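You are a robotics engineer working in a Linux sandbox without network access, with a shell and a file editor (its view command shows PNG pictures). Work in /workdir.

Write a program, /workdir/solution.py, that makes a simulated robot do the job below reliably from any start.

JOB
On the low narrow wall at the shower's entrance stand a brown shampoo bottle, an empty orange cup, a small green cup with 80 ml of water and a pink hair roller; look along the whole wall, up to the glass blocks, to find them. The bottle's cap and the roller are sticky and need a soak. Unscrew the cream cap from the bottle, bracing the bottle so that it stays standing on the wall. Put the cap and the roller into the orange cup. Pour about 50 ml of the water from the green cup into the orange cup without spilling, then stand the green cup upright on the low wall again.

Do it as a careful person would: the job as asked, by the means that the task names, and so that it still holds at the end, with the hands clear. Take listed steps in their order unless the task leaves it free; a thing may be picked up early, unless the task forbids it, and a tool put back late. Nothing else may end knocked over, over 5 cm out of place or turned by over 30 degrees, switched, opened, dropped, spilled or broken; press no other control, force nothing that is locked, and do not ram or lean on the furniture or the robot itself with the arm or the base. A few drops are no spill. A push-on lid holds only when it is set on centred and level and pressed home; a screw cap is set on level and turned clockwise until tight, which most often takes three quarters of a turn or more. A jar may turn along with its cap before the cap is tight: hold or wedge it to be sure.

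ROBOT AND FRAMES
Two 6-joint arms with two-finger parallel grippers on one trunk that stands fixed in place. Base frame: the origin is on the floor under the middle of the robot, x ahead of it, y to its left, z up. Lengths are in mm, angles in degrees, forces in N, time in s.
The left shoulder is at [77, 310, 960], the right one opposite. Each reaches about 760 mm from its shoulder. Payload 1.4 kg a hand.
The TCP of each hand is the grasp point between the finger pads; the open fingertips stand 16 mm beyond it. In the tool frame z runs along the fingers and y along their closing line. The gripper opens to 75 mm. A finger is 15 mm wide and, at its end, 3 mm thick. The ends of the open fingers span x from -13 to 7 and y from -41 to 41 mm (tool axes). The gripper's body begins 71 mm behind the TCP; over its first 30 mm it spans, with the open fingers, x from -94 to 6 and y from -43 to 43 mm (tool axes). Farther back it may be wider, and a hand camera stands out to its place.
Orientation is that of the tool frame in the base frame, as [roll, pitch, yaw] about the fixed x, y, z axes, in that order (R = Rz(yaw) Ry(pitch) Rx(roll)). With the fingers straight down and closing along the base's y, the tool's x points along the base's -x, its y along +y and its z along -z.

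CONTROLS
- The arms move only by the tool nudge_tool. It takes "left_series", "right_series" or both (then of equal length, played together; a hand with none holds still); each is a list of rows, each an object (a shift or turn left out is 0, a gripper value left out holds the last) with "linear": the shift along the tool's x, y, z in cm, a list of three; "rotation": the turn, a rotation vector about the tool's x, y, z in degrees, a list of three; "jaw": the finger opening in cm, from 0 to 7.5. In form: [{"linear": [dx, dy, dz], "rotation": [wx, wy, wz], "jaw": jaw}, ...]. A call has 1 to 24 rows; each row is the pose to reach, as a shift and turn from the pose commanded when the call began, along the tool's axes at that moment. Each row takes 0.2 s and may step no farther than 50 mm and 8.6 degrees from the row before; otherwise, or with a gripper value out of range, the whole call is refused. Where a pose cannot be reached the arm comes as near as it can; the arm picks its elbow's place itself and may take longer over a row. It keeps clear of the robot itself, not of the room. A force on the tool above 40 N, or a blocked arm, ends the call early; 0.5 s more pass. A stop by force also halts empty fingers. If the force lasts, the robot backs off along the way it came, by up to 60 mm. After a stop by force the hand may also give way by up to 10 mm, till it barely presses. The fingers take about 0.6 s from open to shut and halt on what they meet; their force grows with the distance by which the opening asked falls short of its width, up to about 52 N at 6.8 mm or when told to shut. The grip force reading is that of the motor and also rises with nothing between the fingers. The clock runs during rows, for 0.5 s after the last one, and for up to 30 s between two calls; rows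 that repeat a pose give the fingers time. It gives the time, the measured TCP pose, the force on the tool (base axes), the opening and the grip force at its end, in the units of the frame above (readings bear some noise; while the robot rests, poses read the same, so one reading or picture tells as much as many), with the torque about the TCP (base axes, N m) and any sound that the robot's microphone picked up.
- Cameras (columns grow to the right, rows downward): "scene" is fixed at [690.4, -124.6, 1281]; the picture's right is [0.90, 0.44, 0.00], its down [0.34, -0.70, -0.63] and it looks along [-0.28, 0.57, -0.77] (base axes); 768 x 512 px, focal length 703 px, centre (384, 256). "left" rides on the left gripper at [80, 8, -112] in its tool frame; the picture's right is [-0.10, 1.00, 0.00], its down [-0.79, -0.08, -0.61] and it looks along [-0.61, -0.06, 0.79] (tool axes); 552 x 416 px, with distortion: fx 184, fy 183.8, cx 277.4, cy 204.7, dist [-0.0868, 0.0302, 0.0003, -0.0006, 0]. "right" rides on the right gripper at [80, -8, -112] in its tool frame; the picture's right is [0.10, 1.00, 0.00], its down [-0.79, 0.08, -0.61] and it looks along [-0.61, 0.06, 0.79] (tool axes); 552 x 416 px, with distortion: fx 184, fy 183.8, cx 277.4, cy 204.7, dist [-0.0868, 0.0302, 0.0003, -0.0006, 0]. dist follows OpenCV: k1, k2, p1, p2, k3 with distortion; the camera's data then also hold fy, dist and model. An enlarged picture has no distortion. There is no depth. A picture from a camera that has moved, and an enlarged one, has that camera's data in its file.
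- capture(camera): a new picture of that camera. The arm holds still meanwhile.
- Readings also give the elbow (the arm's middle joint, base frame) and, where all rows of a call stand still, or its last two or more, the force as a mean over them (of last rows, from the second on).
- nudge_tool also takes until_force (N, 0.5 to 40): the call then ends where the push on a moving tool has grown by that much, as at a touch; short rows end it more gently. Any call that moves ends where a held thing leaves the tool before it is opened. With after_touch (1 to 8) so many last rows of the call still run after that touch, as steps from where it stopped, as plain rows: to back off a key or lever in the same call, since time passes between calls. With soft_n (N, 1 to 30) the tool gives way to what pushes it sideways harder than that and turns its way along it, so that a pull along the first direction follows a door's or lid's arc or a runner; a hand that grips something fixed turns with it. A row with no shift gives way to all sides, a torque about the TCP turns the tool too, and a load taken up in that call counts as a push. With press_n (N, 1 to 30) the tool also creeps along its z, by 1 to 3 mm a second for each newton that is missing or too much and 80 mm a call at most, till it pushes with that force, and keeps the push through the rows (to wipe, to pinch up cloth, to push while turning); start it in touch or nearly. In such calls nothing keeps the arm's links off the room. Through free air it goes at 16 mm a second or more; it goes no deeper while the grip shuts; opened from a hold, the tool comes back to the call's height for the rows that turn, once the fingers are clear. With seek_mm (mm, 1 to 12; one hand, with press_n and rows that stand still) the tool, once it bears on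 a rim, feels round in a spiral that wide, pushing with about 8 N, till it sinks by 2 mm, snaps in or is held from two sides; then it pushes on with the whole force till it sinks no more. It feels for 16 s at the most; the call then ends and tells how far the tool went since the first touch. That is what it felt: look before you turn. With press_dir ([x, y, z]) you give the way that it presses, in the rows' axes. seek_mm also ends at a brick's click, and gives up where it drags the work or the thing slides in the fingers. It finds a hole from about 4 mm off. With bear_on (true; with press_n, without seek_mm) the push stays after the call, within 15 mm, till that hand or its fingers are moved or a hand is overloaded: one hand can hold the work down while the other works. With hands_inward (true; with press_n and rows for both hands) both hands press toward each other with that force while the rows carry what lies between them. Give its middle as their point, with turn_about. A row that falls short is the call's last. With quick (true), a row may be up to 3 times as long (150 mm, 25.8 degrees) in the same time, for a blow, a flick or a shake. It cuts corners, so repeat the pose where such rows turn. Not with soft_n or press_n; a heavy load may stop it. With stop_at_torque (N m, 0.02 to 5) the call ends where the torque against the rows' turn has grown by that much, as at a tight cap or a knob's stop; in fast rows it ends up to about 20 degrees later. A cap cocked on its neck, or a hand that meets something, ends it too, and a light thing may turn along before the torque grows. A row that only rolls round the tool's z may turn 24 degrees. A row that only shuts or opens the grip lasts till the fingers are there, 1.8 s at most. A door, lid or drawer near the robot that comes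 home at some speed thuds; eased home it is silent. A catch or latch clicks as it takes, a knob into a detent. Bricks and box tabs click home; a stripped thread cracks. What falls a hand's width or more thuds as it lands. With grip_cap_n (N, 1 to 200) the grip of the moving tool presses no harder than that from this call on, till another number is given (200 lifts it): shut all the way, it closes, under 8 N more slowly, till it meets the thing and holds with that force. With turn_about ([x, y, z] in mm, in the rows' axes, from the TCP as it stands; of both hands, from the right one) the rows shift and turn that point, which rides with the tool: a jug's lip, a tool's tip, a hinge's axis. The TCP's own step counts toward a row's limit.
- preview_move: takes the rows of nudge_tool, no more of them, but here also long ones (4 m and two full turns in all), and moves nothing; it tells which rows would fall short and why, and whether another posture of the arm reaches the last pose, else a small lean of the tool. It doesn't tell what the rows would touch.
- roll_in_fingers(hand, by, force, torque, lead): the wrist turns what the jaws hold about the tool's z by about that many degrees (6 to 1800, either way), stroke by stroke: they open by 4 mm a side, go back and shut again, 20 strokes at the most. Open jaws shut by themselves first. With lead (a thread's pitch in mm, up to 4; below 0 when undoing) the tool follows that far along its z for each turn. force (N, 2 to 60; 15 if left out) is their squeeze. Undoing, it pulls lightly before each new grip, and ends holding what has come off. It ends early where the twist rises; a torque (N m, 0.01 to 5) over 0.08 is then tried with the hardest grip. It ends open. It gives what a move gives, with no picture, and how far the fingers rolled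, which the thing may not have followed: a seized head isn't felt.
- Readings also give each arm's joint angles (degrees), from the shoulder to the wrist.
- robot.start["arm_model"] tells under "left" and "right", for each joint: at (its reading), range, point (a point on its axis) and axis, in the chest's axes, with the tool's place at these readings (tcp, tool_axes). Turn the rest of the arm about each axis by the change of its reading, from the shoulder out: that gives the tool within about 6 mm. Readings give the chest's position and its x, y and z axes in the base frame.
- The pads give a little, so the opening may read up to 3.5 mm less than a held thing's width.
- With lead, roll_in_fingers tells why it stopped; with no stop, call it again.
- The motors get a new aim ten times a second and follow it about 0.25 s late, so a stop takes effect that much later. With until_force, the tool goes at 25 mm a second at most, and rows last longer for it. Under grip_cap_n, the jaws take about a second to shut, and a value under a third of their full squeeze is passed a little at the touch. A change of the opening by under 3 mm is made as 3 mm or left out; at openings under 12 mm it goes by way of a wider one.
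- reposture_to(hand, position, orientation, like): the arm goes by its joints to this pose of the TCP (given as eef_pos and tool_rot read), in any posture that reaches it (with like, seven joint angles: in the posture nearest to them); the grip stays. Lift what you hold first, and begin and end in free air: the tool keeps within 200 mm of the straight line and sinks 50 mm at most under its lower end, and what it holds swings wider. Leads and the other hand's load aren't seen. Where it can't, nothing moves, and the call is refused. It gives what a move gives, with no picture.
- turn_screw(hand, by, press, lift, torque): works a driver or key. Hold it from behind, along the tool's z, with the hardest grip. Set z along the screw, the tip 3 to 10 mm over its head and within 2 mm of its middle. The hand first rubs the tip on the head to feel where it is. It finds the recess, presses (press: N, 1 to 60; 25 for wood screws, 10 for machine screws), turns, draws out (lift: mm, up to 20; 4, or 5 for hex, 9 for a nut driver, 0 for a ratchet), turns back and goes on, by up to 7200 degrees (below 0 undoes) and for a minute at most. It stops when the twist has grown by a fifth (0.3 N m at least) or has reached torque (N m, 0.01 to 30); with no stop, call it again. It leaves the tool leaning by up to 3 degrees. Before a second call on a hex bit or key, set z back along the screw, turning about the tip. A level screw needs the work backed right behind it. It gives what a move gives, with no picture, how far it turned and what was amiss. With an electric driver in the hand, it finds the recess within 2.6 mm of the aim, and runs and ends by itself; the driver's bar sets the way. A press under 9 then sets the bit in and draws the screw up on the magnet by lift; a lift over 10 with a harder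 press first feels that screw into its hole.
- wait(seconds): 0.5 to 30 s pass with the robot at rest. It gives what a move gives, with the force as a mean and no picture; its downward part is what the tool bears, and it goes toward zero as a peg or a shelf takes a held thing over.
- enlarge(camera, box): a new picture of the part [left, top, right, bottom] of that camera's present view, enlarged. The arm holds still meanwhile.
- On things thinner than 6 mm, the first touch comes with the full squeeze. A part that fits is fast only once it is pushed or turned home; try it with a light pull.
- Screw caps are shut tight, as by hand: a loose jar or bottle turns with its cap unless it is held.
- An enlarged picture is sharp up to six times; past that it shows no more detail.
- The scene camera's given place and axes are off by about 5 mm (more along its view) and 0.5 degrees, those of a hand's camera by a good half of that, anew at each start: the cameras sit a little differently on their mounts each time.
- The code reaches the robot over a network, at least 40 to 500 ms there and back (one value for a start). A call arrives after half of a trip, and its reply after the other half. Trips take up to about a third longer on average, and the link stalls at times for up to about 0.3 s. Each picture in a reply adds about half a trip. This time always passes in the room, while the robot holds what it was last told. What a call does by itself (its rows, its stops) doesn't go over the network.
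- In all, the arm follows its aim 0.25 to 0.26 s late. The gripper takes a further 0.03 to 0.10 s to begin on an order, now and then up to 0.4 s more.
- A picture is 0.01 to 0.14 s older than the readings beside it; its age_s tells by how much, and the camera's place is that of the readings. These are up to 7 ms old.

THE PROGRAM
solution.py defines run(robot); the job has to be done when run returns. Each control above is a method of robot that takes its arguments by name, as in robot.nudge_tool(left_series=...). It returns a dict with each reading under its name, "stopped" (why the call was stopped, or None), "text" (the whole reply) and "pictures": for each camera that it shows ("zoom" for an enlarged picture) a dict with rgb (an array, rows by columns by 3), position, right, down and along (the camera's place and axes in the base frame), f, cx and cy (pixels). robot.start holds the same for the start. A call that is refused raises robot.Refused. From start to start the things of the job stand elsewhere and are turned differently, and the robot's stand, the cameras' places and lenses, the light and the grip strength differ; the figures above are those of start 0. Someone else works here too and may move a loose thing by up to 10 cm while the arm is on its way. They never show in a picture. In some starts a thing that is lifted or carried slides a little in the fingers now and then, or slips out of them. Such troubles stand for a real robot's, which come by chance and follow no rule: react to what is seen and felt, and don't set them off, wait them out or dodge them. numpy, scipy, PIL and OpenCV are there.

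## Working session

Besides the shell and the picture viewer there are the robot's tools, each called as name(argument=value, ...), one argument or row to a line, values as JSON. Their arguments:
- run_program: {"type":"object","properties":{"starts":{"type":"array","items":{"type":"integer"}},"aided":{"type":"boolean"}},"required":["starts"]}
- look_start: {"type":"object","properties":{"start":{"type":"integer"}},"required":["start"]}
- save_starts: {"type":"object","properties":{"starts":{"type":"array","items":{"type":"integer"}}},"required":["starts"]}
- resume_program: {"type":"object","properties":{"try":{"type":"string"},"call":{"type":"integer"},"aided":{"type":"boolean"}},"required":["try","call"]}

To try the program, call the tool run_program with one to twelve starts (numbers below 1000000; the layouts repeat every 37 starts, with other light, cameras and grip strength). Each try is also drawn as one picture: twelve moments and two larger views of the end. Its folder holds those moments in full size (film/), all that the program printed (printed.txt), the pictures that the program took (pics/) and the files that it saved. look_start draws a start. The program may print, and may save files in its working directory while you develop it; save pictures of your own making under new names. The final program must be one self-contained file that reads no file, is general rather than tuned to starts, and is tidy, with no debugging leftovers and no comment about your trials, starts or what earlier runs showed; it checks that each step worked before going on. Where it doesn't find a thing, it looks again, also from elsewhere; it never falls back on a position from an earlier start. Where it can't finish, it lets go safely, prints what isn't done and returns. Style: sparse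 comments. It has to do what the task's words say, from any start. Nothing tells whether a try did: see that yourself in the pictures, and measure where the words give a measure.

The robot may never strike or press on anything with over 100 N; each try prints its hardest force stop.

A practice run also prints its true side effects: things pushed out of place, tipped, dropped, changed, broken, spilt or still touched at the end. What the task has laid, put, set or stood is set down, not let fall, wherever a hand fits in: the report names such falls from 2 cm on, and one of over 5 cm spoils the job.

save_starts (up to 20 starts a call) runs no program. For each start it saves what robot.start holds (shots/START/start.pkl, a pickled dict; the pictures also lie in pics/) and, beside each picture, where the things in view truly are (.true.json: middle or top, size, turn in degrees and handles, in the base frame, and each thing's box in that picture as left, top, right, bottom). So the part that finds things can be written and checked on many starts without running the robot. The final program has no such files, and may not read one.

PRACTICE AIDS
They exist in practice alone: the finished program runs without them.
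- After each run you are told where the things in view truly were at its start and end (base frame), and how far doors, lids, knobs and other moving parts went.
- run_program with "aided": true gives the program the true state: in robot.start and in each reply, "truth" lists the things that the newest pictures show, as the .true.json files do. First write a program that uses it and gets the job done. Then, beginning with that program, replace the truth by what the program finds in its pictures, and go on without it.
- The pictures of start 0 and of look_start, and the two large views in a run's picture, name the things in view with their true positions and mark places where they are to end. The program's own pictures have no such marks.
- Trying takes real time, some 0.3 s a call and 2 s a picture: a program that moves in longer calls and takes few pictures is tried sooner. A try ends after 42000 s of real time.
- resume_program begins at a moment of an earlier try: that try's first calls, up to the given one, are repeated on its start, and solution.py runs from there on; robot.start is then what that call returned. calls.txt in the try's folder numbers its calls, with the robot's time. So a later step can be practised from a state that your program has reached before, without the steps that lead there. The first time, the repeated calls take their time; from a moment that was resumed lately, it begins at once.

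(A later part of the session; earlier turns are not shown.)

```bash
cd /workdir/dev && tail -n +420 job.py; cat room.py; cat geo.py
```

```text
        self.room.things, self.room.sighted = {}, {}
        self.room.locate_wall()
        self.find(STANDING)
        for arm in self.right, self.left:
            self.get_bearings(arm)
        self.homes = {name: self.room.things[name] for name in ("bottle", "orange")}

    def tidy(self):
        self.empty_hands()
        for name in self.homes:
            self.put_back(name)
        self.find([*self.homes, "green"])
        if any(astray(self.room.things[name], home) for name, home in self.homes.items()):
            raise Trouble("the bottle or the orange cup is out of its place")

    def empty_hands(self, keep=None):
        for arm in self.highest_first():
            if arm.held and not arm.grips():
                if arm.over_wall():
                    self.put_down(arm)
                else:
                    self.let_go(arm, 60)
                    arm.way_out = None
            if arm.way_out and not arm.held:
                self.withdraw(arm)
        for arm in self.arms:
            if arm.held and arm.held.name != keep:
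                p, R = arm.place()
                foot, level = np.r_[arm.held.out_of(p, R).p[:2], WALL_HEIGHT], arm.upright_at(p, R)[1]
                if arm.over_wall():
                    self.set_down(arm, foot, level)
                else:
                    arm.line(p + 30 * UP * (np.linalg.norm(turn_of(level @ R.T)) > 10), level, pace=20)
                    self.look_for(arm, self.missed & self.room.things.keys())
                    self.stand(arm, foot, level)

    def recover(self):
        """Get the hands off the things, empty but for the cap, and see where everything stands now."""
        reply = self.robot.wait(seconds=1)
        for arm in self.arms:
            arm.read(reply)
        if self.homes:
            self.survey(list(self.room.things))
            self.empty_hands(keep="cap")
            self.find(sorted({*self.room.things, *self.homes, "green"}))
        self.upset = False

    def attempt(self, step):
        """Do a step; after a mishap put things right and try again. Returns whether it worked."""
        for _ in range(6):
            try:
                if self.upset:
                    self.recover()
                step()
                self.missed.clear()
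                return True
            except Exception as trouble:
                self.upset = True
                print(f"{type(trouble).__name__}: {trouble}")
        return False

    def leave(self):
        """Take the hands away, whatever has become of the job."""
        if self.room.R is not None:
            self.empty_hands()
            self.park_both()


def run(robot):
    job = Job(robot)
    steps = {"find the things": job.start,
             "unscrew the cap and put it into the orange cup": job.soak_cap,
             "put the roller into the orange cup": job.soak_roller,
             "pour the water and stand the green cup down": job.pour}
    undone = list(itertools.dropwhile(lambda name: job.attempt(steps[name]), steps))
    if job.homes and not job.attempt(job.tidy):
        undone.append("put the bottle and the orange cup back")
    job.homes.clear()
    if not job.attempt(job.leave):
        undone.append("take the hands away")
    print("Not done: " + "; ".join(undone) if undone else "Done.")
WALL_HEIGHT = 440.0
WALL_END = 245.0
STANDING = ("orange", "green", "roller", "bottle")

# Boxes in the wall's frame: x along it toward the glass blocks, z up from its top.
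FURNITURE = {"wall": ((-255, -40, -500), (WALL_END, 40, 0)), "glass": ((WALL_END, -42, -500), (2000, 42, 2000)),
             "washer": ((-1200, -1200, -500), (-360, -310, 415)), "vanity": ((-1200, 560, -500), (2000, 1200, 430))}

Sighting = collections.namedtuple("Sighting", "p view")


class Room:
    """The low wall, the things that stand on it, and the scene camera that watches them."""

    def __init__(self, robot):
        self.robot, self.arms = robot, []
        self.things, self.sighted = {}, {}
        self.cap_tight, self.roller_top, self.guard = True, np.zeros(3), 10.0
        self.wall_score = 3.0
        self.origin = self.R = self.eye = self.level = self.box = None

    def spot(self, u, v=0.0, z=0.0):
        return self.origin + np.stack(np.broadcast_arrays(u, v, z), -1) @ self.R.T

    def local(self, X):
        return (X - self.origin) @ self.R

    def along(self, thing):
        return self.local(thing.p)[0]

    def distance(self, X, spare):
        """Distance to what stands in the room; spare names what may come nearer, and by how much."""
        Y = self.local(X)
        gaps = [box_distance(Y, *box) + spare.get(name, 0) for name, box in FURNITURE.items()]
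        gaps += [thing.distance(X) + spare.get(name, 0) for name, thing in self.things.items()]
        return functools.reduce(np.minimum, gaps)

    def mask(self, view, arms):
        for arm in arms:
            centres, radii = arm.cloud(arm.q)
            view.cover(centres, radii + 9 + arm.vagueness())
        if self.R is not None and self.local(view.p)[0] > WALL_END:
            view.paint(view.free, self.spot(*grid([WALL_END], [-42, 42], np.arange(0, 1000, 50)).T), 0, 2)

    def scene(self, box=None):
        reply = self.robot.enlarge(camera="scene", box=box) if box else self.robot.capture(camera="scene")
        view = View(reply["pictures"]["zoom" if box else "scene"])
        view.R = self.level @ view.R
        self.mask(view, self.arms)
        return view

    def locate_wall(self):
        """Find the wall by the things on it and its edges, unless an earlier picture showed it more plainly."""
        view = View(self.robot.capture(camera="scene")["pictures"]["scene"])
        given, heading, found = view.R, room_bearing(view), []
        spots = grid(np.arange(180, 820, 6), np.arange(-500, 700, 6), [WALL_HEIGHT])
        for name in STANDING:
            found += filter(None, [find(view, Thing(name, UP), spots, found)])
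        for thing in found:
            for _, points in thing.solids():
                view.paint(view.free, points, 0, 2)
        score, middle, R = find_wall(view, heading, found) if len(found) > 1 else (0, None, None)
        if score > self.wall_score:
            self.wall_score, self.origin, self.R, self.eye, self.level = score, middle, R, view, view.R @ given.T
            self.box = view.frame(self.spot(*grid((-270, 260), (-60, 60), (0, 195)).T))
        return self.R is not None

    def search(self, view, name):
        """Look for a thing all along the wall, wherever no other thing stands."""
        known = self.things.get(name)
        others = [thing for thing in self.things.values() if thing is not known]
        spots = self.spot(*grid(np.arange(-248, 232, 4), np.arange(-32, 33, 4)).T)
        vacant = lambda X: np.all([np.linalg.norm(X - other.p, axis=-1) > 36 for other in others], 0)
        least = 0.7 if known and not all(arm.parked for arm in self.arms) else 0.5
        thing = find(view, known or Thing(name, UP), spots[vacant(spots)] if others else spots, others, least)
        if thing and known and thing.R[:, 0] @ known.R[:, 0] < 0:
            thing = thing.moved(thing.p, 180)
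        return thing if thing and abs(self.local(thing.p)[1]) < 42 and vacant(thing.p) else None

    def survey(self, names):
        """Check the things' places with the scene camera; returns those that are seen."""
        view, seen = self.scene(self.box), set()
        for name in names:
            known, thing = self.things.get(name), None
            if known:
                thing, match = refit(view, known, standing(known, 4), self.things.values(), (4, 3, 2, 2))
            if not (known and sound(match) and match.share > 0.5):
                thing = self.search(view, name)
            if not thing:
                continue
            seen.add(name)
            last = self.sighted.get(name)
            if known and last and nothing_new(view, last.view, (known, thing)):
                continue
            if known and min(np.linalg.norm(thing.p - other.p) for other in (known, last or known)) < 4:
                self.sighted[name] = Sighting((last or thing).p, view)
            else:
                self.things[name], self.sighted[name] = thing, Sighting(thing.p, view)
        return seen
"""Unscrew the shampoo cap, put it and the hair roller into the orange cup, and pour 50 ml of water over them."""
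import collections
import contextlib
import functools
import itertools

import cv2
import numpy as np
from scipy.spatial import ConvexHull, cKDTree
from scipy.spatial.transform import Rotation

UP = np.array([0.0, 0.0, 1.0])


class Trouble(Exception):
    """A step that could not be done."""


class NoWay(Trouble):
    """A goal that an arm has no clear way to."""


class Blocked(Trouble):
    """A move on which an arm has met something."""


class Landed(Trouble):
    """A move on which the held thing has come down on something."""


@contextlib.contextmanager
def supposing(subject, **values):
    before = {name: getattr(subject, name) for name in values}
    vars(subject).update(values)
    try:
        yield
    finally:
        vars(subject).update(before)


def unit(v):
    v = np.asarray(v, float)
    return v / np.linalg.norm(v, axis=-1, keepdims=True)


def turn(vector):
    return cv2.Rodrigues(np.radians(np.asarray(vector, float)))[0]


def turn_of(R):
    return Rotation.from_matrix(R).as_rotvec(degrees=True)


def upright(columns):
    u, _, vt = np.linalg.svd(np.column_stack(columns))
    return u @ vt


def bearing(v):
    return np.degrees(np.arctan2(v[1], v[0]))


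def wrap(angle, period=360.0):
    return (angle + period / 2) % period - period / 2


def grid(*axes):
    return np.stack(np.meshgrid(*axes, indexing="ij"), -1).reshape(-1, len(axes)).astype(float)


def ramp(x, low, high):
    return np.clip((x - low) / (high - low), 0, 1)


def corner(*excess):
    """Signed distance to a solid from the distances to its faces."""
    return np.sqrt(sum(np.maximum(e, 0) ** 2 for e in excess)) + np.minimum(functools.reduce(np.maximum, excess), 0)


def box_distance(X, low, high):
    return corner(*(np.maximum(low[i] - X[..., i], X[..., i] - high[i]) for i in range(3)))
```

```bash
cd /workdir/dev && cat arm.py
```

```text
WHOLE_PICTURE = [0, 0, 552, 416]
TABLE = ((-75, -422, 797), (160, 422, 857))
CAMERA = np.array([80.0, 0, -112])
HELD_LEEWAY = np.array([1, 0.25, 1, 0.4, 1, 0.4])
FRICTION = np.array([0.2, 0.7, 0.3, 0.3, 0.3, 0.25])
SOFTNESS = np.array([0.72, 0.72, 0.72, 5.5, 5.5, 5.5])

# What sets an arm off its readings: joint offsets, sag per N m, the shoulder's shift and its tilt.
FLAWS = np.r_[np.zeros(6), 0, 0.04, 0.04, 0.48, 1.3, 0, np.zeros(3), 0, -0.97, 0]
SPREAD = np.r_[2.4, 0.9, 0.9, 2.5, 1.3, 1.4, 0, 0.05, 0.05, 0.1, 0.5, 0, 12, 7, 3, 0.25, 0.3, 0]
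DRIFT = np.r_[0, 0, 0, 0.12, 0.12, 0.12, np.zeros(6), 0.6, 0.6, 0.6, np.zeros(3)]
USUAL_TORQUES = np.array([0, 11, 3, 0.5, 0, 0])


def difference(pose, other):
    return np.r_[pose[0] - other[0], turn_of(pose[1] @ other[1].T)]


def carried(points, p, R):
    return points @ np.swapaxes(R, -1, -2) + p[..., None, :]


def nearest(X, points, radius):
    """Distances to the nearest of some balls; infinite where they are too far to matter."""
    return cKDTree(points).query(X, distance_upper_bound=radius + 80)[0] - radius


def chained(stops):
    return np.vstack([np.linspace(a, b, int(np.abs(b - a).max() / 1.5) + 2) for a, b in itertools.pairwise(stops)])


def explore(start, goal, free, low, high):
    """A path of angles, found by growing random trees from both ends till they meet; or None."""
    chance, trees = np.random.default_rng(0), ([[start]], [[goal]])
    for count in range(250):
        target = np.clip(start + chance.random() * (goal - start) + chance.normal(size=6) * 35, low, high)
        branches = []
        for tree in trees[::1 if count % 2 else -1]:
            branch = min(tree, key=lambda stops: np.abs(stops[-1] - target).sum())
            path = chained([branch[-1], target])
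            steps = np.argmin(np.r_[free(path), False])
            target = path[max(steps - 1, 0)]
            branches.append(branch + [target])
            if steps > 2:
                tree.append(branches[-1])
        if steps == len(path):
            first, second = branches[::1 if count % 2 else -1]
            stops = list(chained(first + second[-2::-1])[:-1]) + [goal]
            for _ in range(40):
                i, j = sorted(chance.integers(len(stops), size=2))
                cut = chained([stops[i], stops[j]])
                if j > i + 2 and free(cut).all():
                    stops[i:j + 1] = cut
            return np.array(stops)
    return None


class Arm:
    """An arm that learns from its camera where it truly is. q are its angles as read; poses are true ones."""

    def __init__(self, robot, room, side):
        self.robot, self.room, self.side = robot, room, side
        self.chain = Chain(robot.start["arm_model"][side], np.array(robot.start["chest position"]))
        self.flaws, self.doubt = FLAWS.copy(), np.diag(SPREAD ** 2)
        self.mount, self.droop, self.empty_droop, self.slack = np.zeros(3), np.zeros(6), np.zeros(6), 0.0
        self.held, self.held_match, self.mount_match = None, None, 0.6
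        self.load, self.width, self.way_out, self.parked = 0.0, 0.0, None, False
        self.read(robot.start)
        self.order, self.trail, self.adrift = self.chain.forward(self.q)[:2], self.q[None], False
        room.arms.append(self)

    def read(self, reply):
        R = Rotation.from_euler("xyz", reply[self.side + "_tool_rot"], degrees=True).as_matrix()
        self.q = self.chain.inverse(np.array(reply[self.side + "_eef_pos"]), R)
        self.opening, self.joints = reply[self.side + "_opening"], reply[self.side + "_joint angles"]

    def bend(self, q, flaws):
        return flaws[:6] + flaws[6:12] * (self.chain.torques(q, self.load) - USUAL_TORQUES) - self.slack * np.eye(6)[0]

    def place(self, q=None, flaws=None):
        q, flaws = self.q if q is None else q, self.flaws if flaws is None else flaws
        p, R = self.chain.forward(q + self.bend(q, flaws))[:2]
        tilt = turn(flaws[15:])
        return (p - self.chain.base) @ tilt.T + self.chain.base + flaws[12:15], tilt @ R

    def solve(self, p, R):
        tilt = turn(self.flaws[15:])
        q = self.chain.inverse((p - self.chain.base - self.flaws[12:15]) @ tilt + self.chain.base, tilt.T @ R)
        return q - self.bend(q - self.bend(q, self.flaws), self.flaws)

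    def slopes(self, pose_of):
        pose, steps = pose_of(self.flaws), np.eye(len(FLAWS)) / 100
        return np.column_stack([difference(pose_of(self.flaws + step), pose) * 100 for step in steps])

    def vagueness(self):
        """How far the hand may be from where it is thought to be (mm)."""
        A = self.slopes(lambda flaws: self.place(flaws=flaws))[:3]
        return np.sqrt(np.trace(A @ self.doubt @ A.T))

    def learn(self, pose_of, seen, noise):
        before = self.flaws
        for _ in range(3):
            A = self.slopes(pose_of)
            gain = self.doubt @ A.T @ np.linalg.inv(A @ self.doubt @ A.T + noise)
            self.flaws = before + gain @ (difference(seen, pose_of(self.flaws)) + A @ (self.flaws - before))
        self.doubt = self.doubt - gain @ A @ self.doubt

    def picture(self, box=WHOLE_PICTURE):
        """The hand camera's view, placed in the tool frame."""
        view = View(self.robot.enlarge(camera=self.side, box=box)["pictures"]["zoom"])
        p, R = self.chain.forward(self.q)[:2]
        view.p, view.R = (view.p - p) @ R + self.mount, R.T @ view.R
        return view

    def closeup(self, points):
        """An enlarged view of the points, placed in the room."""
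        whole = self.look()[0]
        view, (p, R) = self.picture(whole.frame(points)), self.place()
        for solid in hand_solids(self.opening):
            view.paint(view.free, solid, 0, 5)
        view.p, view.R = p + R @ view.p, R @ view.R
        return view

    def calibrate(self):
        """Find how the camera sits on its mount from where the open fingertips show."""
        view = self.picture([180, 130, 375, 277])
        view.paint(view.free, grid((-94, 6.5), (-70, 70), (-90, -37)), 0)
        fingers = Thing("fingers", np.zeros(3), parts=finger_outlines(self.opening))
        (match,), _ = fit(view, [fingers], [[4, 4, 4, 0, 0, 0]], reaches=(8, 6, 4, 3, 2, 2))
        if match.share > self.mount_match:
            self.mount, self.mount_match = self.mount - fingers.p, match.share

    def check_held(self, view):
        """See how the held thing lies in the fingers, where it may have slid down, and mask it."""
        held, down, tries = self.held, -self.place()[1][2], []
        for slide, leeway in (0, 2), (2, 8), (9, 8), (16, 8):
            thing, match = refit(view, held.moved(held.p + slide * down), leeway * HELD_LEEWAY, rim=True)
            tries.append((match.hits - leeway - slide / 5, thing, match))
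        _, thing, self.held_match = max(tries, key=lambda tried: tried[0])
        if sound(self.held_match):
            self.held = thing
        for _, solid in self.held.solids():
            view.paint(view.free, solid, 0, 5)

    def look(self):
        """Correct the arm's model and the things' places by a picture; returns it and the things' matches."""
        view, room = self.picture(), self.room
        if self.held:
            self.check_held(view)
        for solid in hand_solids(self.opening):
            view.paint(view.free, solid, 0, 5)
        offset, axes = view.p, view.R

        def camera(flaws):
            p, R = self.place(flaws=flaws)
            return p + R @ offset, R @ axes

        def settle_view():
            view.p, view.R = camera(self.flaws)
            A = self.slopes(camera)
            return A @ self.doubt @ A.T

        self.doubt = self.doubt + np.diag(DRIFT ** 2)
        spread = settle_view()
        room.mask(view, [arm for arm in room.arms if arm is not self])
        lines = view.align(room.R, (4, 2, 1, 0.6, 0.4) if np.trace(spread[3:, 3:]) > 1 else (1, 0.6, 0.4))
        noise = np.eye(6) * 1e6
        noise[3:, 3:] = np.linalg.inv(lines + 0.1 * np.eye(3)) + 0.02 * np.eye(3)
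        self.learn(camera, (view.p, view.R), noise)
        spread = settle_view()

        things = [thing.copy() for thing in room.things.values()]
        reach = np.sqrt(np.trace(spread[:3, :3]))
        if reach > 4:
            shifts = grid(*[np.linspace(-2.2 * reach, 2.2 * reach, 13)] * 3)
            score = sum(resemblance(view, thing.name, thing.p - shifts) for thing in things)
            view.p = view.p + shifts[np.argmax(score - 0.01 * (shifts ** 2).sum(1) / reach ** 2)]
        for reaches in (12, 8, 5, 3, 2), (3, 2, 2):
            if things:
                matches, noise = fit(view, things, [standing(thing, 2) for thing in things], room.things.values(),
                                     4 * spread, reaches)
                things = [thing for thing, match in zip(things, matches) if sound(match)]
        if things:
            self.learn(camera, (view.p, view.R), noise)
        settle_view()
        matches = {}
        for name, known in room.things.items():
            thing, matches[name] = refit(view, known, standing(known, 2), room.things.values(), (5, 3, 2, 2), rim=True)
            if sound(matches[name]) and matches[name].hits > 30:
                room.things[name] = thing
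        return view, matches

    def hand(self, opening, thin):
        return hand_points(5 * round((self.opening if opening is None else opening) / 5))[::thin]

    def cloud(self, q, opening=None, thin=1):
        """Centres and radii of balls that make up the hand, what it holds, and the links."""
        points = self.hand(opening, thin)
        if self.held:
            points = np.vstack([points, surface(self.held)[::thin]])
        centres, radii = self.chain.links(q + self.bend(q, self.flaws))
        centres = (centres - self.chain.base) @ turn(self.flaws[15:]).T + self.chain.base + self.flaws[12:15]
        return np.concatenate([carried(points, *self.place(q)), centres], -2), np.r_[np.zeros(len(points)), radii - 3]

    def as_read(self, q, opening=None, thin=1):
        """Points of the fingers and of the hand's body, and the links' balls, where the readings have them."""
        points = self.hand(opening, thin)
        X = carried(points, *self.chain.forward(q)[:2])
        return X[..., points[:, 2] > -62, :], X[..., points[:, 2] <= -62, :], *self.chain.links(q)

    def ease(self, q):
        """By how much the angles keep off the joints' ends (degrees) and the robot's own table (about as many)."""
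        centres, radii = self.chain.links(q)
        hand = carried(self.hand(75, 12), *self.chain.forward(q)[:2])
        table = np.minimum((box_distance(centres, *TABLE) - radii).min(-1), box_distance(hand, *TABLE).min(-1) - 16)
        return np.minimum(self.chain.leeway(q), (table - 2) / 2)

    def clearance(self, q, opening=None, thin=1, **spare):
        X, radii = self.cloud(q, opening, thin)
        gap = (self.room.distance(X, spare) - 1.2 * radii).min(-1)
        for arm in self.room.arms:
            if arm is not self:
                Y, reach = arm.cloud(arm.q)
                apart = np.minimum(nearest(X, Y[reach == 0], 3), nearest(X, Y[reach > 0], 39)) - radii
                gap = np.minimum.reduce([gap, apart.min(-1), self.berth(arm, q, opening, thin)])
        return gap

    def berth(self, other, q, opening, thin):
        """How far the robot's own guard is from halting the arms. It goes by the readings and lets fingers meet."""
        fingers, body, centres, radii = self.as_read(q, opening, thin)
        its_fingers, its_body, its_centres, _ = other.as_read(other.q)
        its_hand = np.vstack([its_fingers, its_body])
        gap = lambda X, hand: np.minimum(nearest(X, hand, 0), nearest(X, its_centres, 42))
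        gaps = gap(fingers, its_body), gap(body, its_hand), gap(centres, its_hand) - radii
        return np.concatenate(gaps, -1).min(-1) - self.room.guard

    def nudge(self, rows, **options):
        reply = self.robot.nudge_tool(**{self.side + "_series": rows}, **options)
        self.read(reply)
        self.parked, short = False, "out of reach" in reply["text"]
        if short:
            self.order, self.adrift = self.chain.forward(self.q + self.droop)[:2], True
            self.room.guard += 4 * ("other arm" in reply["text"])
        for arm in self.room.arms:
            arm.read(reply)
            if reply["stopped"]:
                arm.order, arm.droop, arm.adrift = arm.chain.forward(arm.q)[:2], np.zeros(6), False
        if reply["stopped"]:
            raise Blocked(f"the {self.side} arm was stopped: {reply['stopped']}")
        return not short

    def anchor(self):
        """Rows count from the commanded pose. Once a row has fallen short that is unknown, so set it outright."""
        p, R = self.order = self.chain.forward(self.q + self.droop)[:2]
        angles = Rotation.from_matrix(R).as_euler("xyz", degrees=True).tolist()
        with contextlib.suppress(self.robot.Refused):
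            reply = self.robot.reposture_to(hand=self.side, position=p.tolist(), orientation=angles, like=self.joints)
            self.read(reply)
            self.adrift = False

    def rows(self, orders):
        (p0, R0), (p, R) = self.order, self.chain.forward(orders)[:2]
        turns = turn_of(R0.T @ R)
        for before, after in itertools.pairwise(turns):
            if np.linalg.norm(after - before) > 180:
                after -= 360 * unit(after)
        shifts = (p - p0) @ R0 / 10
        return [{"linear": shift.tolist(), "rotation": vector.tolist()} for shift, vector in zip(shifts, turns)]

    def allowed(self, path):
        """Whether the robot would run the whole path of angles."""
        stops = path[np.unique(np.linspace(0, len(path) - 1, 24).astype(int))] + self.droop
        return "short" not in self.robot.preview_move(**{self.side + "_series": self.rows(stops)})["text"]

    def send(self, goals):
        """One call through the goals, with the orders leading each joint by what its friction takes."""
        if self.adrift:
            self.anchor()
        gap = self.chain.inverse(*self.order) - self.q
        lead = np.clip(gap - self.droop, -FRICTION, FRICTION)
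        self.droop, orders = gap - lead, []
        for step, goal in zip(np.diff(np.vstack([self.q, goals]), axis=0), goals):
            lead = np.clip(lead + 10 * step, -FRICTION, FRICTION)
            self.slack = np.clip(self.slack + step[0], -0.15, 0.15)
            orders.append(goal + lead + self.droop)
        leap = difference(self.chain.forward(orders[0]), self.order)
        if np.linalg.norm(leap[:3]) > 45 or np.linalg.norm(leap[3:]) > 8.4:
            self.command(np.linspace(self.q + gap, orders[0], 13)[1:])
        self.trail = np.vstack([self.chain.inverse(*self.order), orders])
        self.command(self.trail[1:])
        if self.held and not self.grips():
            raise Trouble(f"the {self.held.name} slipped from the fingers")
        if self.held and self.pressing() > 1:
            self.relax()
            raise Landed(f"the {self.held.name} has come down on something")

    def command(self, orders):
        if not self.nudge(self.rows(orders)):
            raise Trouble(f"the {self.side} arm fell short of its goal")
        self.order = self.chain.forward(orders[-1])[:2]

    def grips(self):
        return self.opening > self.width - 5

    def pressing(self):
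        """How hard (N) the hand bears down, told by how much farther the joints trail than their friction explains."""
        give, gap = self.give(1) / FRICTION, (self.chain.inverse(*self.order) - self.q) / FRICTION
        return (unit(give) @ gap - 3) / np.linalg.norm(give)

    def over_wall(self):
        """Whether the held thing is upright and at most a little over the wall's top."""
        thing = self.held.out_of(*self.place())
        _, across, height = self.room.local(thing.p)
        return thing.R[2, 2] > 0.97 and abs(across) < 30 and height < 30

    def follow(self, path, pace):
        """Run along a path of angles, by at most pace mm a row, starting and ending softly."""
        p, R = self.chain.forward(path)[:2]
        turns = np.linalg.norm(turn_of(R[1:] @ R[:-1].transpose(0, 2, 1)), axis=1)
        run = np.r_[0, np.cumsum(np.maximum(np.linalg.norm(np.diff(p, axis=0), axis=1), 5 * turns) / pace + 1e-6)]
        calls = int(run[-1] / 14) + 1
        t = np.linspace(0, 1, int(1.5 * run[-1] / calls) + 4)[1:]
        for k in range(calls):
            at = (k + t * t * (3 - 2 * t)) * run[-1] / calls
            goals = np.column_stack([np.interp(at, run, angles) for angles in path.T])
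            try:
                self.send(goals)
                miss = np.linalg.norm(self.place(goals[-1])[0] - self.place()[0])
                if miss > 22 or np.abs(goals[-1] - self.q).max() > 7:
                    raise Blocked(f"something holds the {self.side} arm back")
            except Blocked:
                self.back_off()
                raise

    def back_off(self):
        """Go back along the last call's way, unless what ended that call was the loss of the held thing."""
        if not self.held or self.grips():
            order = self.chain.inverse(*self.order)
            back = self.trail[np.abs(self.trail - order).sum(1).argmin()::-1][:20]
            with contextlib.suppress(Trouble):
                self.command(np.vstack([np.linspace(order, back[0], 5)[1:-1], back]))

    def straight(self, start, end, long_way=False):
        """Angles along the straight way between two poses."""
        twist = difference(end, start)
        if long_way:
            twist[3:] *= 1 - 360 / max(np.linalg.norm(twist[3:]), 1)
        t = np.linspace(0, 1, int(max(np.linalg.norm(twist[:3]), 3 * np.linalg.norm(twist[3:])) / 10) + 3)[:, None]
        return self.solve(start[0] + t * twist[:3],
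                          Rotation.from_rotvec(t * twist[3:], degrees=True).as_matrix() @ start[1])

    def sweep(self, places, turns, pace):
        self.follow(np.vstack([self.q, self.solve(places, turns)[1:]]), pace)

    def upright_at(self, foot, R):
        """The tool pose near R that has the held thing upright, with its foot there."""
        R = turn(np.degrees(np.cross(R @ self.held.R[:, 2], UP))) @ R
        return foot - R @ self.held.p, R

    def line(self, p, R, pace=10, within=None):
        """Go straight to a pose, and correct what is left till it is within so many mm."""
        self.follow(self.straight(self.place(), (p, R)), pace)
        for _ in range(4 if within else 0):
            miss = difference((p, R), self.place())
            if np.linalg.norm(miss[:3]) < within and np.linalg.norm(miss[3:]) < within:
                break
            self.send(np.tile(self.solve(p, R), (2, 1)))

    def rise(self, height, **options):
        p, R = self.place()
        self.line(p + height * UP, R, **options)

    def give(self, force, q=None):
        """By how much the soft joints give to a downward force (N) on the hand."""
        q = self.q if q is None else q
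        return SOFTNESS * (self.chain.torques(q, force / 9.81) - self.chain.torques(q, 0))

    def strain(self, angles):
        self.send(self.q + np.linspace(0.125, 1, 8)[:, None] * angles)

    def relax(self):
        """Neither press nor bear, so that the hand stays where it is when the fingers open."""
        if self.adrift:
            self.anchor()
        with contextlib.suppress(Trouble):
            self.command(np.linspace(self.chain.inverse(*self.order), self.q + self.empty_droop, 9)[1:])

    def keeps_upright(self):
        return self.held is not None and self.held.name not in ("cap", "roller")

    def ways(self, goal):
        """Plain paths to the goal: direct, or up, across and down. What the hand holds stays upright."""
        start, end = self.place(), self.place(goal)
        top = max(start[0][2], end[0][2])
        for inward, rise in itertools.product((0, 25, 50), (None, 0, 20, 45, 80, 130)):
            stops = [] if rise is None else [
                (np.r_[p[:2], top + rise] + inward * self.room.R[:, 1], R) for p, R in (start, end)]
            legs = list(itertools.pairwise([start, *stops, end]))
            if not self.keeps_upright():
                yield chained([self.q, *(self.solve(*stop) for stop in stops), goal])
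            for long_way in (False, True) if self.keeps_upright() else ():
                yield np.vstack([self.straight(*leg, long_way and i == len(legs) // 2) for i, leg in enumerate(legs)])

    def route(self, goal):
        ends = np.array([self.q, goal])
        near, eased = self.clearance(ends, thin=2), min(1, self.ease(ends).min() - 1)

        def free(path, margin):
            apart = np.abs(path[:, None] - ends).max(-1)
            good = self.ease(path) > eased
            if good.any():
                wanted = np.minimum(margin, (near - 3 + 0.6 * apart[good]).min(1))
                good[good] = self.clearance(path[good], thin=2) > wanted
            return good

        def options(margin):
            for path in self.ways(goal):
                if np.abs(np.diff(path, axis=0)).max() < 15 and all(free(path[k::4], margin).all() for k in (2, 0)):
                    yield path
            if not self.keeps_upright():
                yield explore(self.q, goal, lambda q: free(q, margin), self.chain.low, self.chain.high)

        margins = np.r_[18, 8, [1] * bool(self.held)] + self.vagueness()
        paths = (path for margin in margins for path in options(margin))
        return next((path for path in paths if path is not None and self.allowed(path)), None)

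    def travel(self, goals, marks=None, pace=28):
        """Go to a goal, or to the best of several that there is a clear way to; returns its index."""
        for k in [...] if marks is None else np.argsort(-marks)[:6]:
            path = self.route(goals[k])
            if path is not None:
                break
        else:
            raise NoWay(f"there is no clear way for the {self.side} arm")
        if not self.held:
            self.droop = np.zeros(6)
        self.follow(path, pace)
        self.doubt = self.doubt + np.diag(DRIFT ** 2) * min(4, np.abs(path[-1] - path[0]).sum() / 40)
        return k

    def jaw(self, opening, force=200):
        self.nudge([{"jaw": opening / 10}] * 3, grip_cap_n=force)
        return self.opening
```

```bash
cd /workdir/dev && cat plan.py
```

```text
HEADINGS = np.arange(0.0, 360, 10)
CAP_FOOT = 164.6
CAP_GRIP = 182.0
HOVER = 6.0
STEEPEN = 0.4
GAP = 11.0
PRESS = 4.5
OVERSHOOT = 6.0

# Least marks to ask of a plan, and what settling for them counts in shifts.
MARGINS = (7, 0), (3.5, 2), (0.5, 6)

# Ways to hold the bottle, the firmest first: pitch, height, and how far the grasp point stays short of its axis.
STANCES = ((10, 95, 14), (10, 110, 20), (15, 95, 20), (20, 80, 20), (15, 110, 22), (20, 95, 24), (15, 122, 27),
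           (20, 110, 27), (20, 120, 28), (22, 126, 30), (25, 130, 31), (28, 134, 32))

# Height of the grasp point, open and shut width of the fingers, their force, the mass, and the pitches that suit.
Grip = collections.namedtuple("Grip", "height opening width force mass pitches")
PITCHES = (90, 80, 100, 70, 110, 60, 120, 50, 130, 40, 30)
GRIPS = {"orange": Grip(80, 75, 66, 12, 0.05, PITCHES), "green": Grip(32, 75, 57, 32, 0.1, PITCHES),
         "bottle": Grip(180, 52, 31, 45, 0.28, PITCHES[:-1]),
         "roller": Grip(57, 58, 37, 20, 0.02, (90, 82, 98, 74, 106)), "cap": Grip(21, 50, 31, 20, 0.0, PITCHES[:5])}
BY_FLAT_SIDES, BY_NARROW_SIDES = Grip(132, 60, 41, 30, 0.28, PITCHES), Grip(136, 75, 68, 30, 0.28, PITCHES)

Grasp = collections.namedtuple("Grasp", "arm grip heading pitch")
Shift = collections.namedtuple("Shift", "mark grasp goal yaw lift turn_at")


def grips(thing, cap_tight, high=False):
    """Ways to take a thing: the grip, its headings, and what counts against it. A high carry wants a deep grasp."""
    ways = [(GRIPS[thing.name], HEADINGS, 0)]
    if thing.name == "green":
        ways += [(GRIPS["green"]._replace(height=z), HEADINGS, drawback) for z, drawback in ((39, 3), (46, 9))]
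    if thing.name == "bottle":
        lengthwise = bearing(thing.R[:, 0]) + np.array([0, 180])
        ways = [(GRIPS["bottle"], HEADINGS, 20 * high)] * cap_tight
        for grip, headings, drawback in (BY_FLAT_SIDES, lengthwise, 1), (BY_NARROW_SIDES, lengthwise + 90, 7):
            deep = grip._replace(height=114, pitches=(120, 130, 40, 30))
            ways += [(grip, headings, drawback + 1 + 5 * high), (deep, headings, drawback)]
    return ways


def among(room, *things):
    return supposing(room, things={**room.things, **{thing.name: thing for thing in things}})


def without(room, name):
    return supposing(room, things={key: thing for key, thing in room.things.items() if key != name})


def alone(arm):
    return supposing(arm.room, arms=[arm])


def holding(thing, arm, grip, heading, pitch):
    return supposing(arm, held=thing.into(thing.p + grip.height * UP, aim(heading, pitch)), opening=grip.width)


def backed(p, R, back, steepen=0.0):
    """A pose on the way in, that far back along the fingers, which there point down by more (degrees per mm)."""
    R = R @ turn([0, steepen * back, 0])
    return p - back * R[..., 2], R


def rate(arm, stages, opening, **spare):
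    """Marks for sets of tool poses (p, R), all of which the hand has to take; below 0 they won't do."""
    angles = [arm.solve(np.broadcast_to(p, R.shape[:-1]), R) for p, R in stages]
    marks = np.min([arm.ease(q) for q in angles], 0) - 3
    ease, gap = marks.copy(), np.full(marks.shape, 18.0)
    for q in angles:
        good = marks > 0
        if good.any():
            gap[good] = np.minimum(gap[good], arm.clearance(q[good], opening, **spare) - 3)
            marks[good] = np.minimum(gap[good], 2 * ease[good])
    return np.where(marks > 0, marks + 0.1 * np.minimum(ease, 20), -1)


def rate_grasps(thing, arm, grip, headings, pitch):
    p, R = thing.p + grip.height * UP, aim(headings, pitch)
    with among(arm.room, thing), supposing(arm, held=None), alone(arm):
        return rate(arm, [backed(p, R, back) for back in (0, 25, 55)] + [(p + 25 * UP, R)], grip.opening,
                    **{thing.name: 14}, wall=8 * (thing.name == "cap"))


def shift_poses(start, shift, yaw, turn_at):
    """Tool poses that shift a thing and turn it about the upright on the given part of the way."""
    t = np.linspace(0, 1, int(max(np.linalg.norm(shift) / 12, abs(yaw) / 5)) + 3)
    turns = Rotation.from_rotvec(ramp(t, *turn_at)[:, None] * yaw * UP, degrees=True).as_matrix()
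    return start[0] + t[:, None] * shift, turns @ start[1]


def in_between(room, thing, goal):
    low, high = sorted([room.along(thing), room.along(goal)])
    return [other for other in room.things.values() if other.name != thing.name and low < room.along(other) < high]


def plan_shift(room, goal, yaws, least):
    """The best way to take a thing to its goal, as low over the wall as may be, turning it by one of the yaws."""
    thing, choices = room.things[goal.name], []
    lift = max([HOVER] + [SIZES[other.name][3] + 28 for other in in_between(room, thing, goal)])
    for arm, (grip, headings, drawback) in itertools.product(room.arms, grips(thing, room.cap_tight, lift > HOVER)):
        headings, pitches = grid(headings, grip.pitches).T
        first = rate_grasps(thing, arm, grip, headings, pitches)
        headings, pitches, first = (values[first > least] for values in (headings, pitches, first))
        for yaw in yaws if len(first) else ():
            marks = np.minimum(first, rate_grasps(thing.moved(goal.p, yaw), arm, grip, headings + yaw, pitches))
            choices += [Shift(mark - abs(pitch - 90) / 20 - abs(yaw) / 40 - drawback, Grasp(arm, grip, heading, pitch),
                              goal, yaw, lift, None)
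                        for mark, heading, pitch in zip(marks, headings, pitches) if mark > least]
    drops = np.arange(0, lift - HOVER, 15)[:, None] * UP
    for choice in sorted(choices, key=lambda choice: -choice.mark)[:25]:
        arm, grip, heading, pitch = choice.grasp
        start = thing.p + (grip.height + lift) * UP, aim(heading, pitch)
        for turn_at in (0, 1), (0.5, 1), (0, 0.5), (0.3, 0.7):
            p, R = shift_poses(start, goal.p - thing.p, choice.yaw, turn_at)
            path = arm.solve(np.vstack([p, p[0] - drops, p[-1] - drops]),
                             np.vstack([R, R[[0, -1]].repeat(len(drops), 0)]))
            with without(room, thing.name), holding(thing, *choice.grasp), alone(arm):
                gaps = arm.clearance(path, wall=10)
            if arm.ease(path).min() > 2 and gaps.min() > min(3, gaps[0] - 0.5):
                return choice._replace(turn_at=turn_at)
    return None


def make_room(room, site, gaps, before=None, between=GAP):
    """New places that leave gaps on both sides of the site, with so many things toward the wall's free end."""
    others = sorted((thing for thing in room.things.values() if thing.name != site.name), key=room.along)
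    if before is None:
        before = sum(room.along(thing) < room.along(room.things[site.name]) for thing in others)
    goals = []
    for side, row, gap in zip((-1, 1), (others[:before][::-1], others[before:]), gaps):
        edge = np.max(side * room.local(surface(site))[:, 0]) + gap
        for thing in row:
            extent = side * (room.local(surface(thing))[:, 0] - room.along(thing))
            u = edge + extent.max()
            if side * room.along(thing) > u - 4:
                break
            if u > (225 if side < 0 else 205):
                return None
            goals.insert(0, thing.moved(room.spot(side * u, -8)))
            edge = u + extent.max() + between
    return goals


def astray(thing, home):
    return np.linalg.norm(thing.p - home.p) > 41 or abs(wrap(bearing(thing.R[:, 0]) - bearing(home.R[:, 0]))) > 23


def effort(room, homes, goals):
    """What it takes to bring things to the goals, and home again. Lifting one over another counts most."""
    total = 0
    for k, goal in enumerate(goals):
        thing = room.things[goal.name]
        with among(room, *goals[:k]):
            total += 1 + np.linalg.norm(goal.p - thing.p) / 200 + 7 * bool(in_between(room, thing, goal))
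        total += astray(goal, homes.get(goal.name, goal))
    return total


def cheapest_first(choices):
    """The (least mark, goals, ...) of choices (effort, goals, ...); small margins count as more effort."""
    distinct = {(np.array([goal.p for goal in choice[1]]).tobytes(), *choice[2:]): choice for choice in choices}
    ranked = [(choice[0] + extra, least, *choice[1:]) for choice in distinct.values() for least, extra in MARGINS]
    return [choice[1:] for choice in sorted(ranked, key=lambda choice: choice[0])]


def plan_shifts(room, goals, yaws, least):
    """Shifts to all the goals, one after the other; yaws are those of the last. None if one can't be done."""
    shifts = []
    for goal in goals:
        free = {"green": (0, -40, 40, -80, 80), "roller": (0, -40, 40)}.get(goal.name, (0,))
        with among(room, *goals[:len(shifts)]):
            shifts.append(plan_shift(room, goal, (yaws if goal is goals[-1] else None) or free, least))
        if shifts[-1] is None:
            return None
    return shifts


def plan_stroke(turner, bottle, least):
    """Sweep, pitch and first heading of a wide counter-clockwise turn that the hand can give the cap."""
    p, choices = bottle.p + CAP_GRIP * UP, []
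    for pitch in 90, 100, 110, 80:
        marks = rate(turner, [backed(p, aim(HEADINGS, pitch), back) for back in (0, 30)], 42, bottle=14)
        runs = np.minimum.accumulate([np.roll(marks, -n) for n in range(13)])
        runs[:3] = 0
        worth = np.where(runs > least, np.arange(13)[:, None] + np.minimum(runs, 8), 0) - abs(pitch - 90) / 8
        steps, first = np.unravel_index(worth.argmax(), worth.shape)
        choices.append((worth.max(), 10 * steps, pitch, HEADINGS[first]))
    return max(choices)[1:]


def brace_pose(bottle, heading, pitch, height, short):
    p = bottle.p + np.multiply.outer(height, UP) - aim(heading, 0)[..., 2] * np.asarray(short)[..., None]
    return p, aim(heading, pitch)


def plan_brace(holder, turner, bottle, headings, least):
    """A stance for holding the bottle by its flat sides while the other hand turns the cap, or None."""
    choices = np.array([(heading, *stance) for stance in STANCES for heading in headings])
    p, R = brace_pose(bottle, *choices.T)
    with without(holder.room, "bottle"), alone(holder):
        marks = rate(holder, [backed(p, R, back, STEEPEN) for back in (0, 25, 55)], 62)
    q = holder.solve(p, R)
    marks[holder.ease(q + holder.give(PRESS, q)) < 1.5] = -1
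    order = np.argsort(np.arange(len(marks)) // len(headings) / 2 - np.minimum(marks, 10))
    for k in order[marks[order] > least][:4]:
        placed = bottle.moved(bottle.p, wrap(choices[k, 0] - bearing(bottle.R[:, 0]), 180))
        with supposing(holder, q=holder.solve(p[k], R[k]), opening=40), among(holder.room, placed):
            if plan_stroke(turner, placed, 3 + least / 2)[0] >= 35 + 5 * least:
                return tuple(choices[k])
    return None


def plan_opening(room, homes, enough):
    """The shifts, as few and short as may be, that let both hands at the bottle; then the holder and its stance."""
    bottle, choices = room.things["bottle"], []
    for holder, turner in room.arms, room.arms[::-1]:
        heading = bearing(bottle.p - holder.chain.base)
        heading += wrap(bearing(bottle.R[:, 0]) - heading, 180)
        for offsets in [0], [-3, 3], [-6, 6]:
            stance = plan_brace(holder, turner, bottle, heading + np.array(offsets), enough)
            if stance:
                return [], holder, stance
        for u in range(-200, 200, 12):
            offset = (room.spot(u, 10) - holder.chain.base)[:2]
            if not 400 < np.linalg.norm(offset) < 690:
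                continue
            site = bottle.moved(room.spot(u, 10), wrap(bearing(offset) - bearing(bottle.R[:, 0]), 180))
            for gap, before, between in itertools.product((GAP, 35, 60, 95), range(4), (GAP, 25, 60)):
                goals = make_room(room, site, (gap, GAP), before, between)
                if goals is not None:
                    choices.append((effort(room, homes, goals + [site]), goals + [site], u, holder, turner))

    def plan(goals, holder, turner, least):
        headings = bearing(goals[-1].p - holder.chain.base) + np.arange(-25, 26, 5)
        with among(room, *goals):
            stance = plan_brace(holder, turner, goals[-1], headings, max(least, 2))
        shifts = stance and plan_shifts(room, goals, [wrap(stance[0] - bearing(bottle.R[:, 0]), 180)], least)
        return shifts and (shifts, holder, stance)

    @functools.cache
    def suits(u, *terms):
        with supposing(room, things={"bottle": bottle}):
            return plan([bottle.moved(room.spot(u, 10))], *terms)

    found = next(filter(None, (suits(u, *arms, least) and plan(goals, *arms, least)
                               for least, goals, u, *arms in cheapest_first(choices))), None)
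    cramped = not found or found[0][-1].mark < 0 and room.along(bottle) > 190
    retreat = cramped and plan_retreat(room, homes)
    if not (found or retreat):
        raise Trouble("there is no place where both hands get at the bottle")
    return (retreat, None, None) if retreat else found


def plan_retreat(room, homes):
    """Shifts that draw the bottle toward the wall's middle, from where it may be taken with another grasp."""
    bottle, choices = room.things["bottle"], []
    for way in 40, 70, 100:
        site = bottle.moved(room.spot(room.along(bottle) - way * np.sign(room.along(bottle))))
        goals = make_room(room, site, (35, 35))
        if goals is not None:
            choices.append((effort(room, homes, goals + [site]) + abs(way - 70) / 40, goals + [site]))
    for least, goals in cheapest_first(choices):
        shifts = plan_shifts(room, goals, (0, -20, 20), least)
        if shifts:
            return shifts
    return []


def plan_return(room, homes, name):
    """Shifts that bring a thing back, as near to its old place and bearing as the hand gets with ease."""
    thing, (u, v, _), choices = room.things[name], room.local(homes[name].p), []
    yaw = wrap(bearing(homes[name].R[:, 0]) - bearing(thing.R[:, 0]))
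    before = sum(room.along(other) < u for other in room.things.values() if other is not thing)
    for short, off in itertools.product((0, -15, 15, -26, 26, 35), (0, -10, 10, -19, 19) if name == "bottle" else [0]):
        site = thing.moved(room.spot(u - short, np.clip(v, -6, 6)), yaw + off)
        for goals in make_room(room, site, (GAP, GAP)), make_room(room, site, (GAP, GAP), before):
            if goals is not None and not astray(site, homes[name]):
                goals.append(site)
                choices.append((effort(room, homes, goals) + abs(short) / 30 + abs(off) / 15, goals, yaw + off))
    for least, goals, yaw in cheapest_first(choices):
        shifts = plan_shifts(room, goals, [yaw], least)
        if shifts:
            return shifts
    return []


def plan_access(room, homes, name, plan):
    """Shifts that take a thing's neighbours far enough off for the plan to be made, and that plan."""
    options = (make_room(room, room.things[name], gaps) for gaps in itertools.product((0, 30, 50, 75), (0, 45, 65, 90)))
    for least, goals in cheapest_first([(effort(room, homes, goals), goals) for goals in options if goals is not None]):
        with among(room, *goals):
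            found = plan(least)
        shifts = plan_shifts(room, goals, None, least) if found else None
        if shifts is not None:
            return shifts, found
    raise Trouble(f"no hand gets from the {name} to the orange cup")


def plan_dip(arm, floor, leans):
    """Marks and tool poses that bring the held thing as near to that floor in the orange cup as the fingers fit."""
    cup, opening, heights = arm.room.things["orange"], arm.opening + 6, np.arange(150, 50, -2.0)
    held, plans = surface(arm.held), []
    points = np.vstack([hand_points(round(opening)), held])
    for lean in leans:
        pitch = np.degrees(np.arctan2(-arm.held.R[2, 2], -arm.held.R[0, 2])) + lean
        R, choices = aim(0, pitch), []
        lowest = heights + (held @ R[2]).min()
        for aside in 0, -3, -6:
            gaps = cup.distance(cup.p + heights[:, None, None] * UP + [aside, 0, 0] + points @ R.T).min(1)
            k = max(np.argmin(np.r_[(gaps > 2.5) & (lowest > floor), False]) - 1, 0)
            choices.append((lowest[k] - aside / 4, aside, heights[k], max(112 - lowest[k], 40)))
        fall, aside, height, rise = min(choices)
        p, R = cup.p + height * UP + aside * aim(HEADINGS, 0)[..., 2], aim(HEADINGS, pitch)
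        with without(arm.room, cup.name), alone(arm):
            marks = rate(arm, [(p + k * rise * UP, R) for k in (0, 0.5, 1)], opening)
        worth = np.minimum(marks, 10) - (fall - floor) / 4 - abs(lean) / 1.5
        plans += [(worth[k], p[k], R[k], rise) for k in np.flatnonzero(marks > 0)]
    return plans


def water(level, tilt=0.0):
    """Millilitres in the green cup under a level that, with the cup tilted, meets its lowest side at that height."""
    z = np.arange(3.5, 60, 0.25)
    radius = 21.6 + 0.085 * z
    reach = 21.6 + 0.085 * level - (level - z) / np.tan(np.radians(tilt + 1e-6))
    angle = 2 * np.arccos(np.clip(reach / radius, -1, 1))
    return np.sum(radius ** 2 * (angle - np.sin(angle))) / 8000


def tilt_to_keep(volume):
    return next((tilt for tilt in np.arange(0, 76, 0.25) if water(60, tilt) <= volume), 76.0)


def pour_tilts(first, last):
    """Row by row, a brisk tip past the last tilt and back; a slow stream would run down the cup's outside."""
    peak = last + OVERSHOOT
    down = np.r_[np.arange(first + 6, peak - 15, 7), peak + np.arange(-12, 1, 2)]
    down = np.minimum(down, first + 7 * np.arange(1, len(down) + 1))
    return np.r_[down, np.arange(down[-1] - 6, first, -7), first]


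def stream_offset(top, toward):
    """How far beyond and left of the cup's middle to pour, so as to miss the raised edge of a leaning roller."""
    if np.linalg.norm(top) < 8.5:
        return 0, 0
    away = 15 * unit(top if unit(top) @ toward > 0.3 else -top)
    return max(away @ toward, 3), away @ np.cross(UP, toward)


def pour_poses(held, room, R, toward, tilts):
    """Tool poses that tip the held cup from upright (R) with its lip just over the orange cup's rim."""
    lip = held.p + 60 * held.R[:, 2] + 29.9 * toward @ R
    beyond, left = stream_offset(room.roller_top, toward)
    inset = np.interp(tilts, (0, 27, 45, 70), (-8, 17 + beyond, 24 + beyond, 28 + beyond))
    slope = np.radians(tilts + 5)
    rise = np.maximum((inset * np.cos(slope) + 5) / np.sin(slope), np.interp(tilts, (0, 60), (20, 4)))
    turns = Rotation.from_rotvec(tilts[:, None] * np.cross(UP, toward), degrees=True).as_matrix() @ R
    mouth = room.things["orange"].p + 95 * UP + left * np.cross(UP, toward)
    return mouth + np.minimum(rise, 68)[:, None] * UP + (inset - 34)[:, None] * toward - turns @ lip, turns


def nearest_grasp(marks, heading, least):
    marks = np.where(marks > least, np.minimum(marks, 12) - np.abs(wrap(HEADINGS - heading)) / 40, -99)
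    return marks.max(), HEADINGS[marks.argmax()]


def plan_pour(room, tilt, least):
    """The grasp on the green cup, the heading for pouring, and 0 to tip the cup ahead or 180 to tip it back."""
    green, choices = room.things["green"], []
    tilts = np.linspace(0, tilt + OVERSHOOT + 2, 7)
    for arm, (grip, _, drawback), pitch in itertools.product(room.arms, grips(green, False), PITCHES):
        first = rate_grasps(green, arm, grip, HEADINGS, pitch)
        for way in (0, 180) if first.max() > least else ():
            with without(room, "green"), holding(green, arm, grip, 0, pitch), alone(arm):
                poses = [pour_poses(arm.held, room, aim(heading, pitch), aim(heading + way, 0)[:, 2], tilts)
                         for heading in HEADINGS]
                marks = rate(arm, zip(*(np.swapaxes(part, 0, 1) for part in zip(*poses))), None, orange=10)
            for k in np.flatnonzero(marks > least):
                mark, heading = nearest_grasp(first, HEADINGS[k], least)
                mark += min(marks[k], 12) - drawback
                choices.append((mark, Grasp(arm, grip, heading, pitch), HEADINGS[k], way))
    return max(choices, key=lambda choice: choice[0])[1:] if choices else None


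def plan_drop(room, name, floor, least):
    """A grasp on a thing with which it can be lowered into the orange cup, or None."""
    thing, grip, choices = room.things[name], GRIPS[name], []
    for arm, pitch in itertools.product(room.arms, grip.pitches):
        first = rate_grasps(thing, arm, grip, HEADINGS, pitch)
        if first.max() > least:
            with without(room, name), holding(thing, arm, grip, 0, pitch):
                dips = plan_dip(arm, floor, [0])
            for dip, _, R, _ in dips:
                mark, heading = nearest_grasp(first, bearing(R[:, 1]) - 90, least)
                choices.append((mark + dip, Grasp(arm, grip, heading, pitch)))
    return max(choices, key=lambda choice: choice[0])[1] if choices else None


def plan_stand(arm, near, R, opening):
    """Marks, feet and tool axes for standing the held thing on a free part of the wall, if may be near that place."""
    u, yaws = grid(np.arange(-220, 201, 10), np.arange(-180, 180, 15)).T
    feet = arm.room.spot(u, -3)
    R = Rotation.from_rotvec(yaws[:, None] * UP, degrees=True).as_matrix() @ arm.upright_at(near, R)[1]
    p = feet - R @ arm.held.p
    with alone(arm):
        marks = rate(arm, [(p + height * UP, R) for height in (HOVER, 25)], None, wall=10)
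        with supposing(arm, held=None):
            marks = np.minimum(marks, rate(arm, [backed(p, R, back) for back in (0, 25, 55)], opening))
    worth = np.minimum(marks, 10) - np.linalg.norm(feet - near, axis=1) / 15 - np.abs(yaws) / 40
    return worth[marks > 0], feet[marks > 0], R[marks > 0]
```

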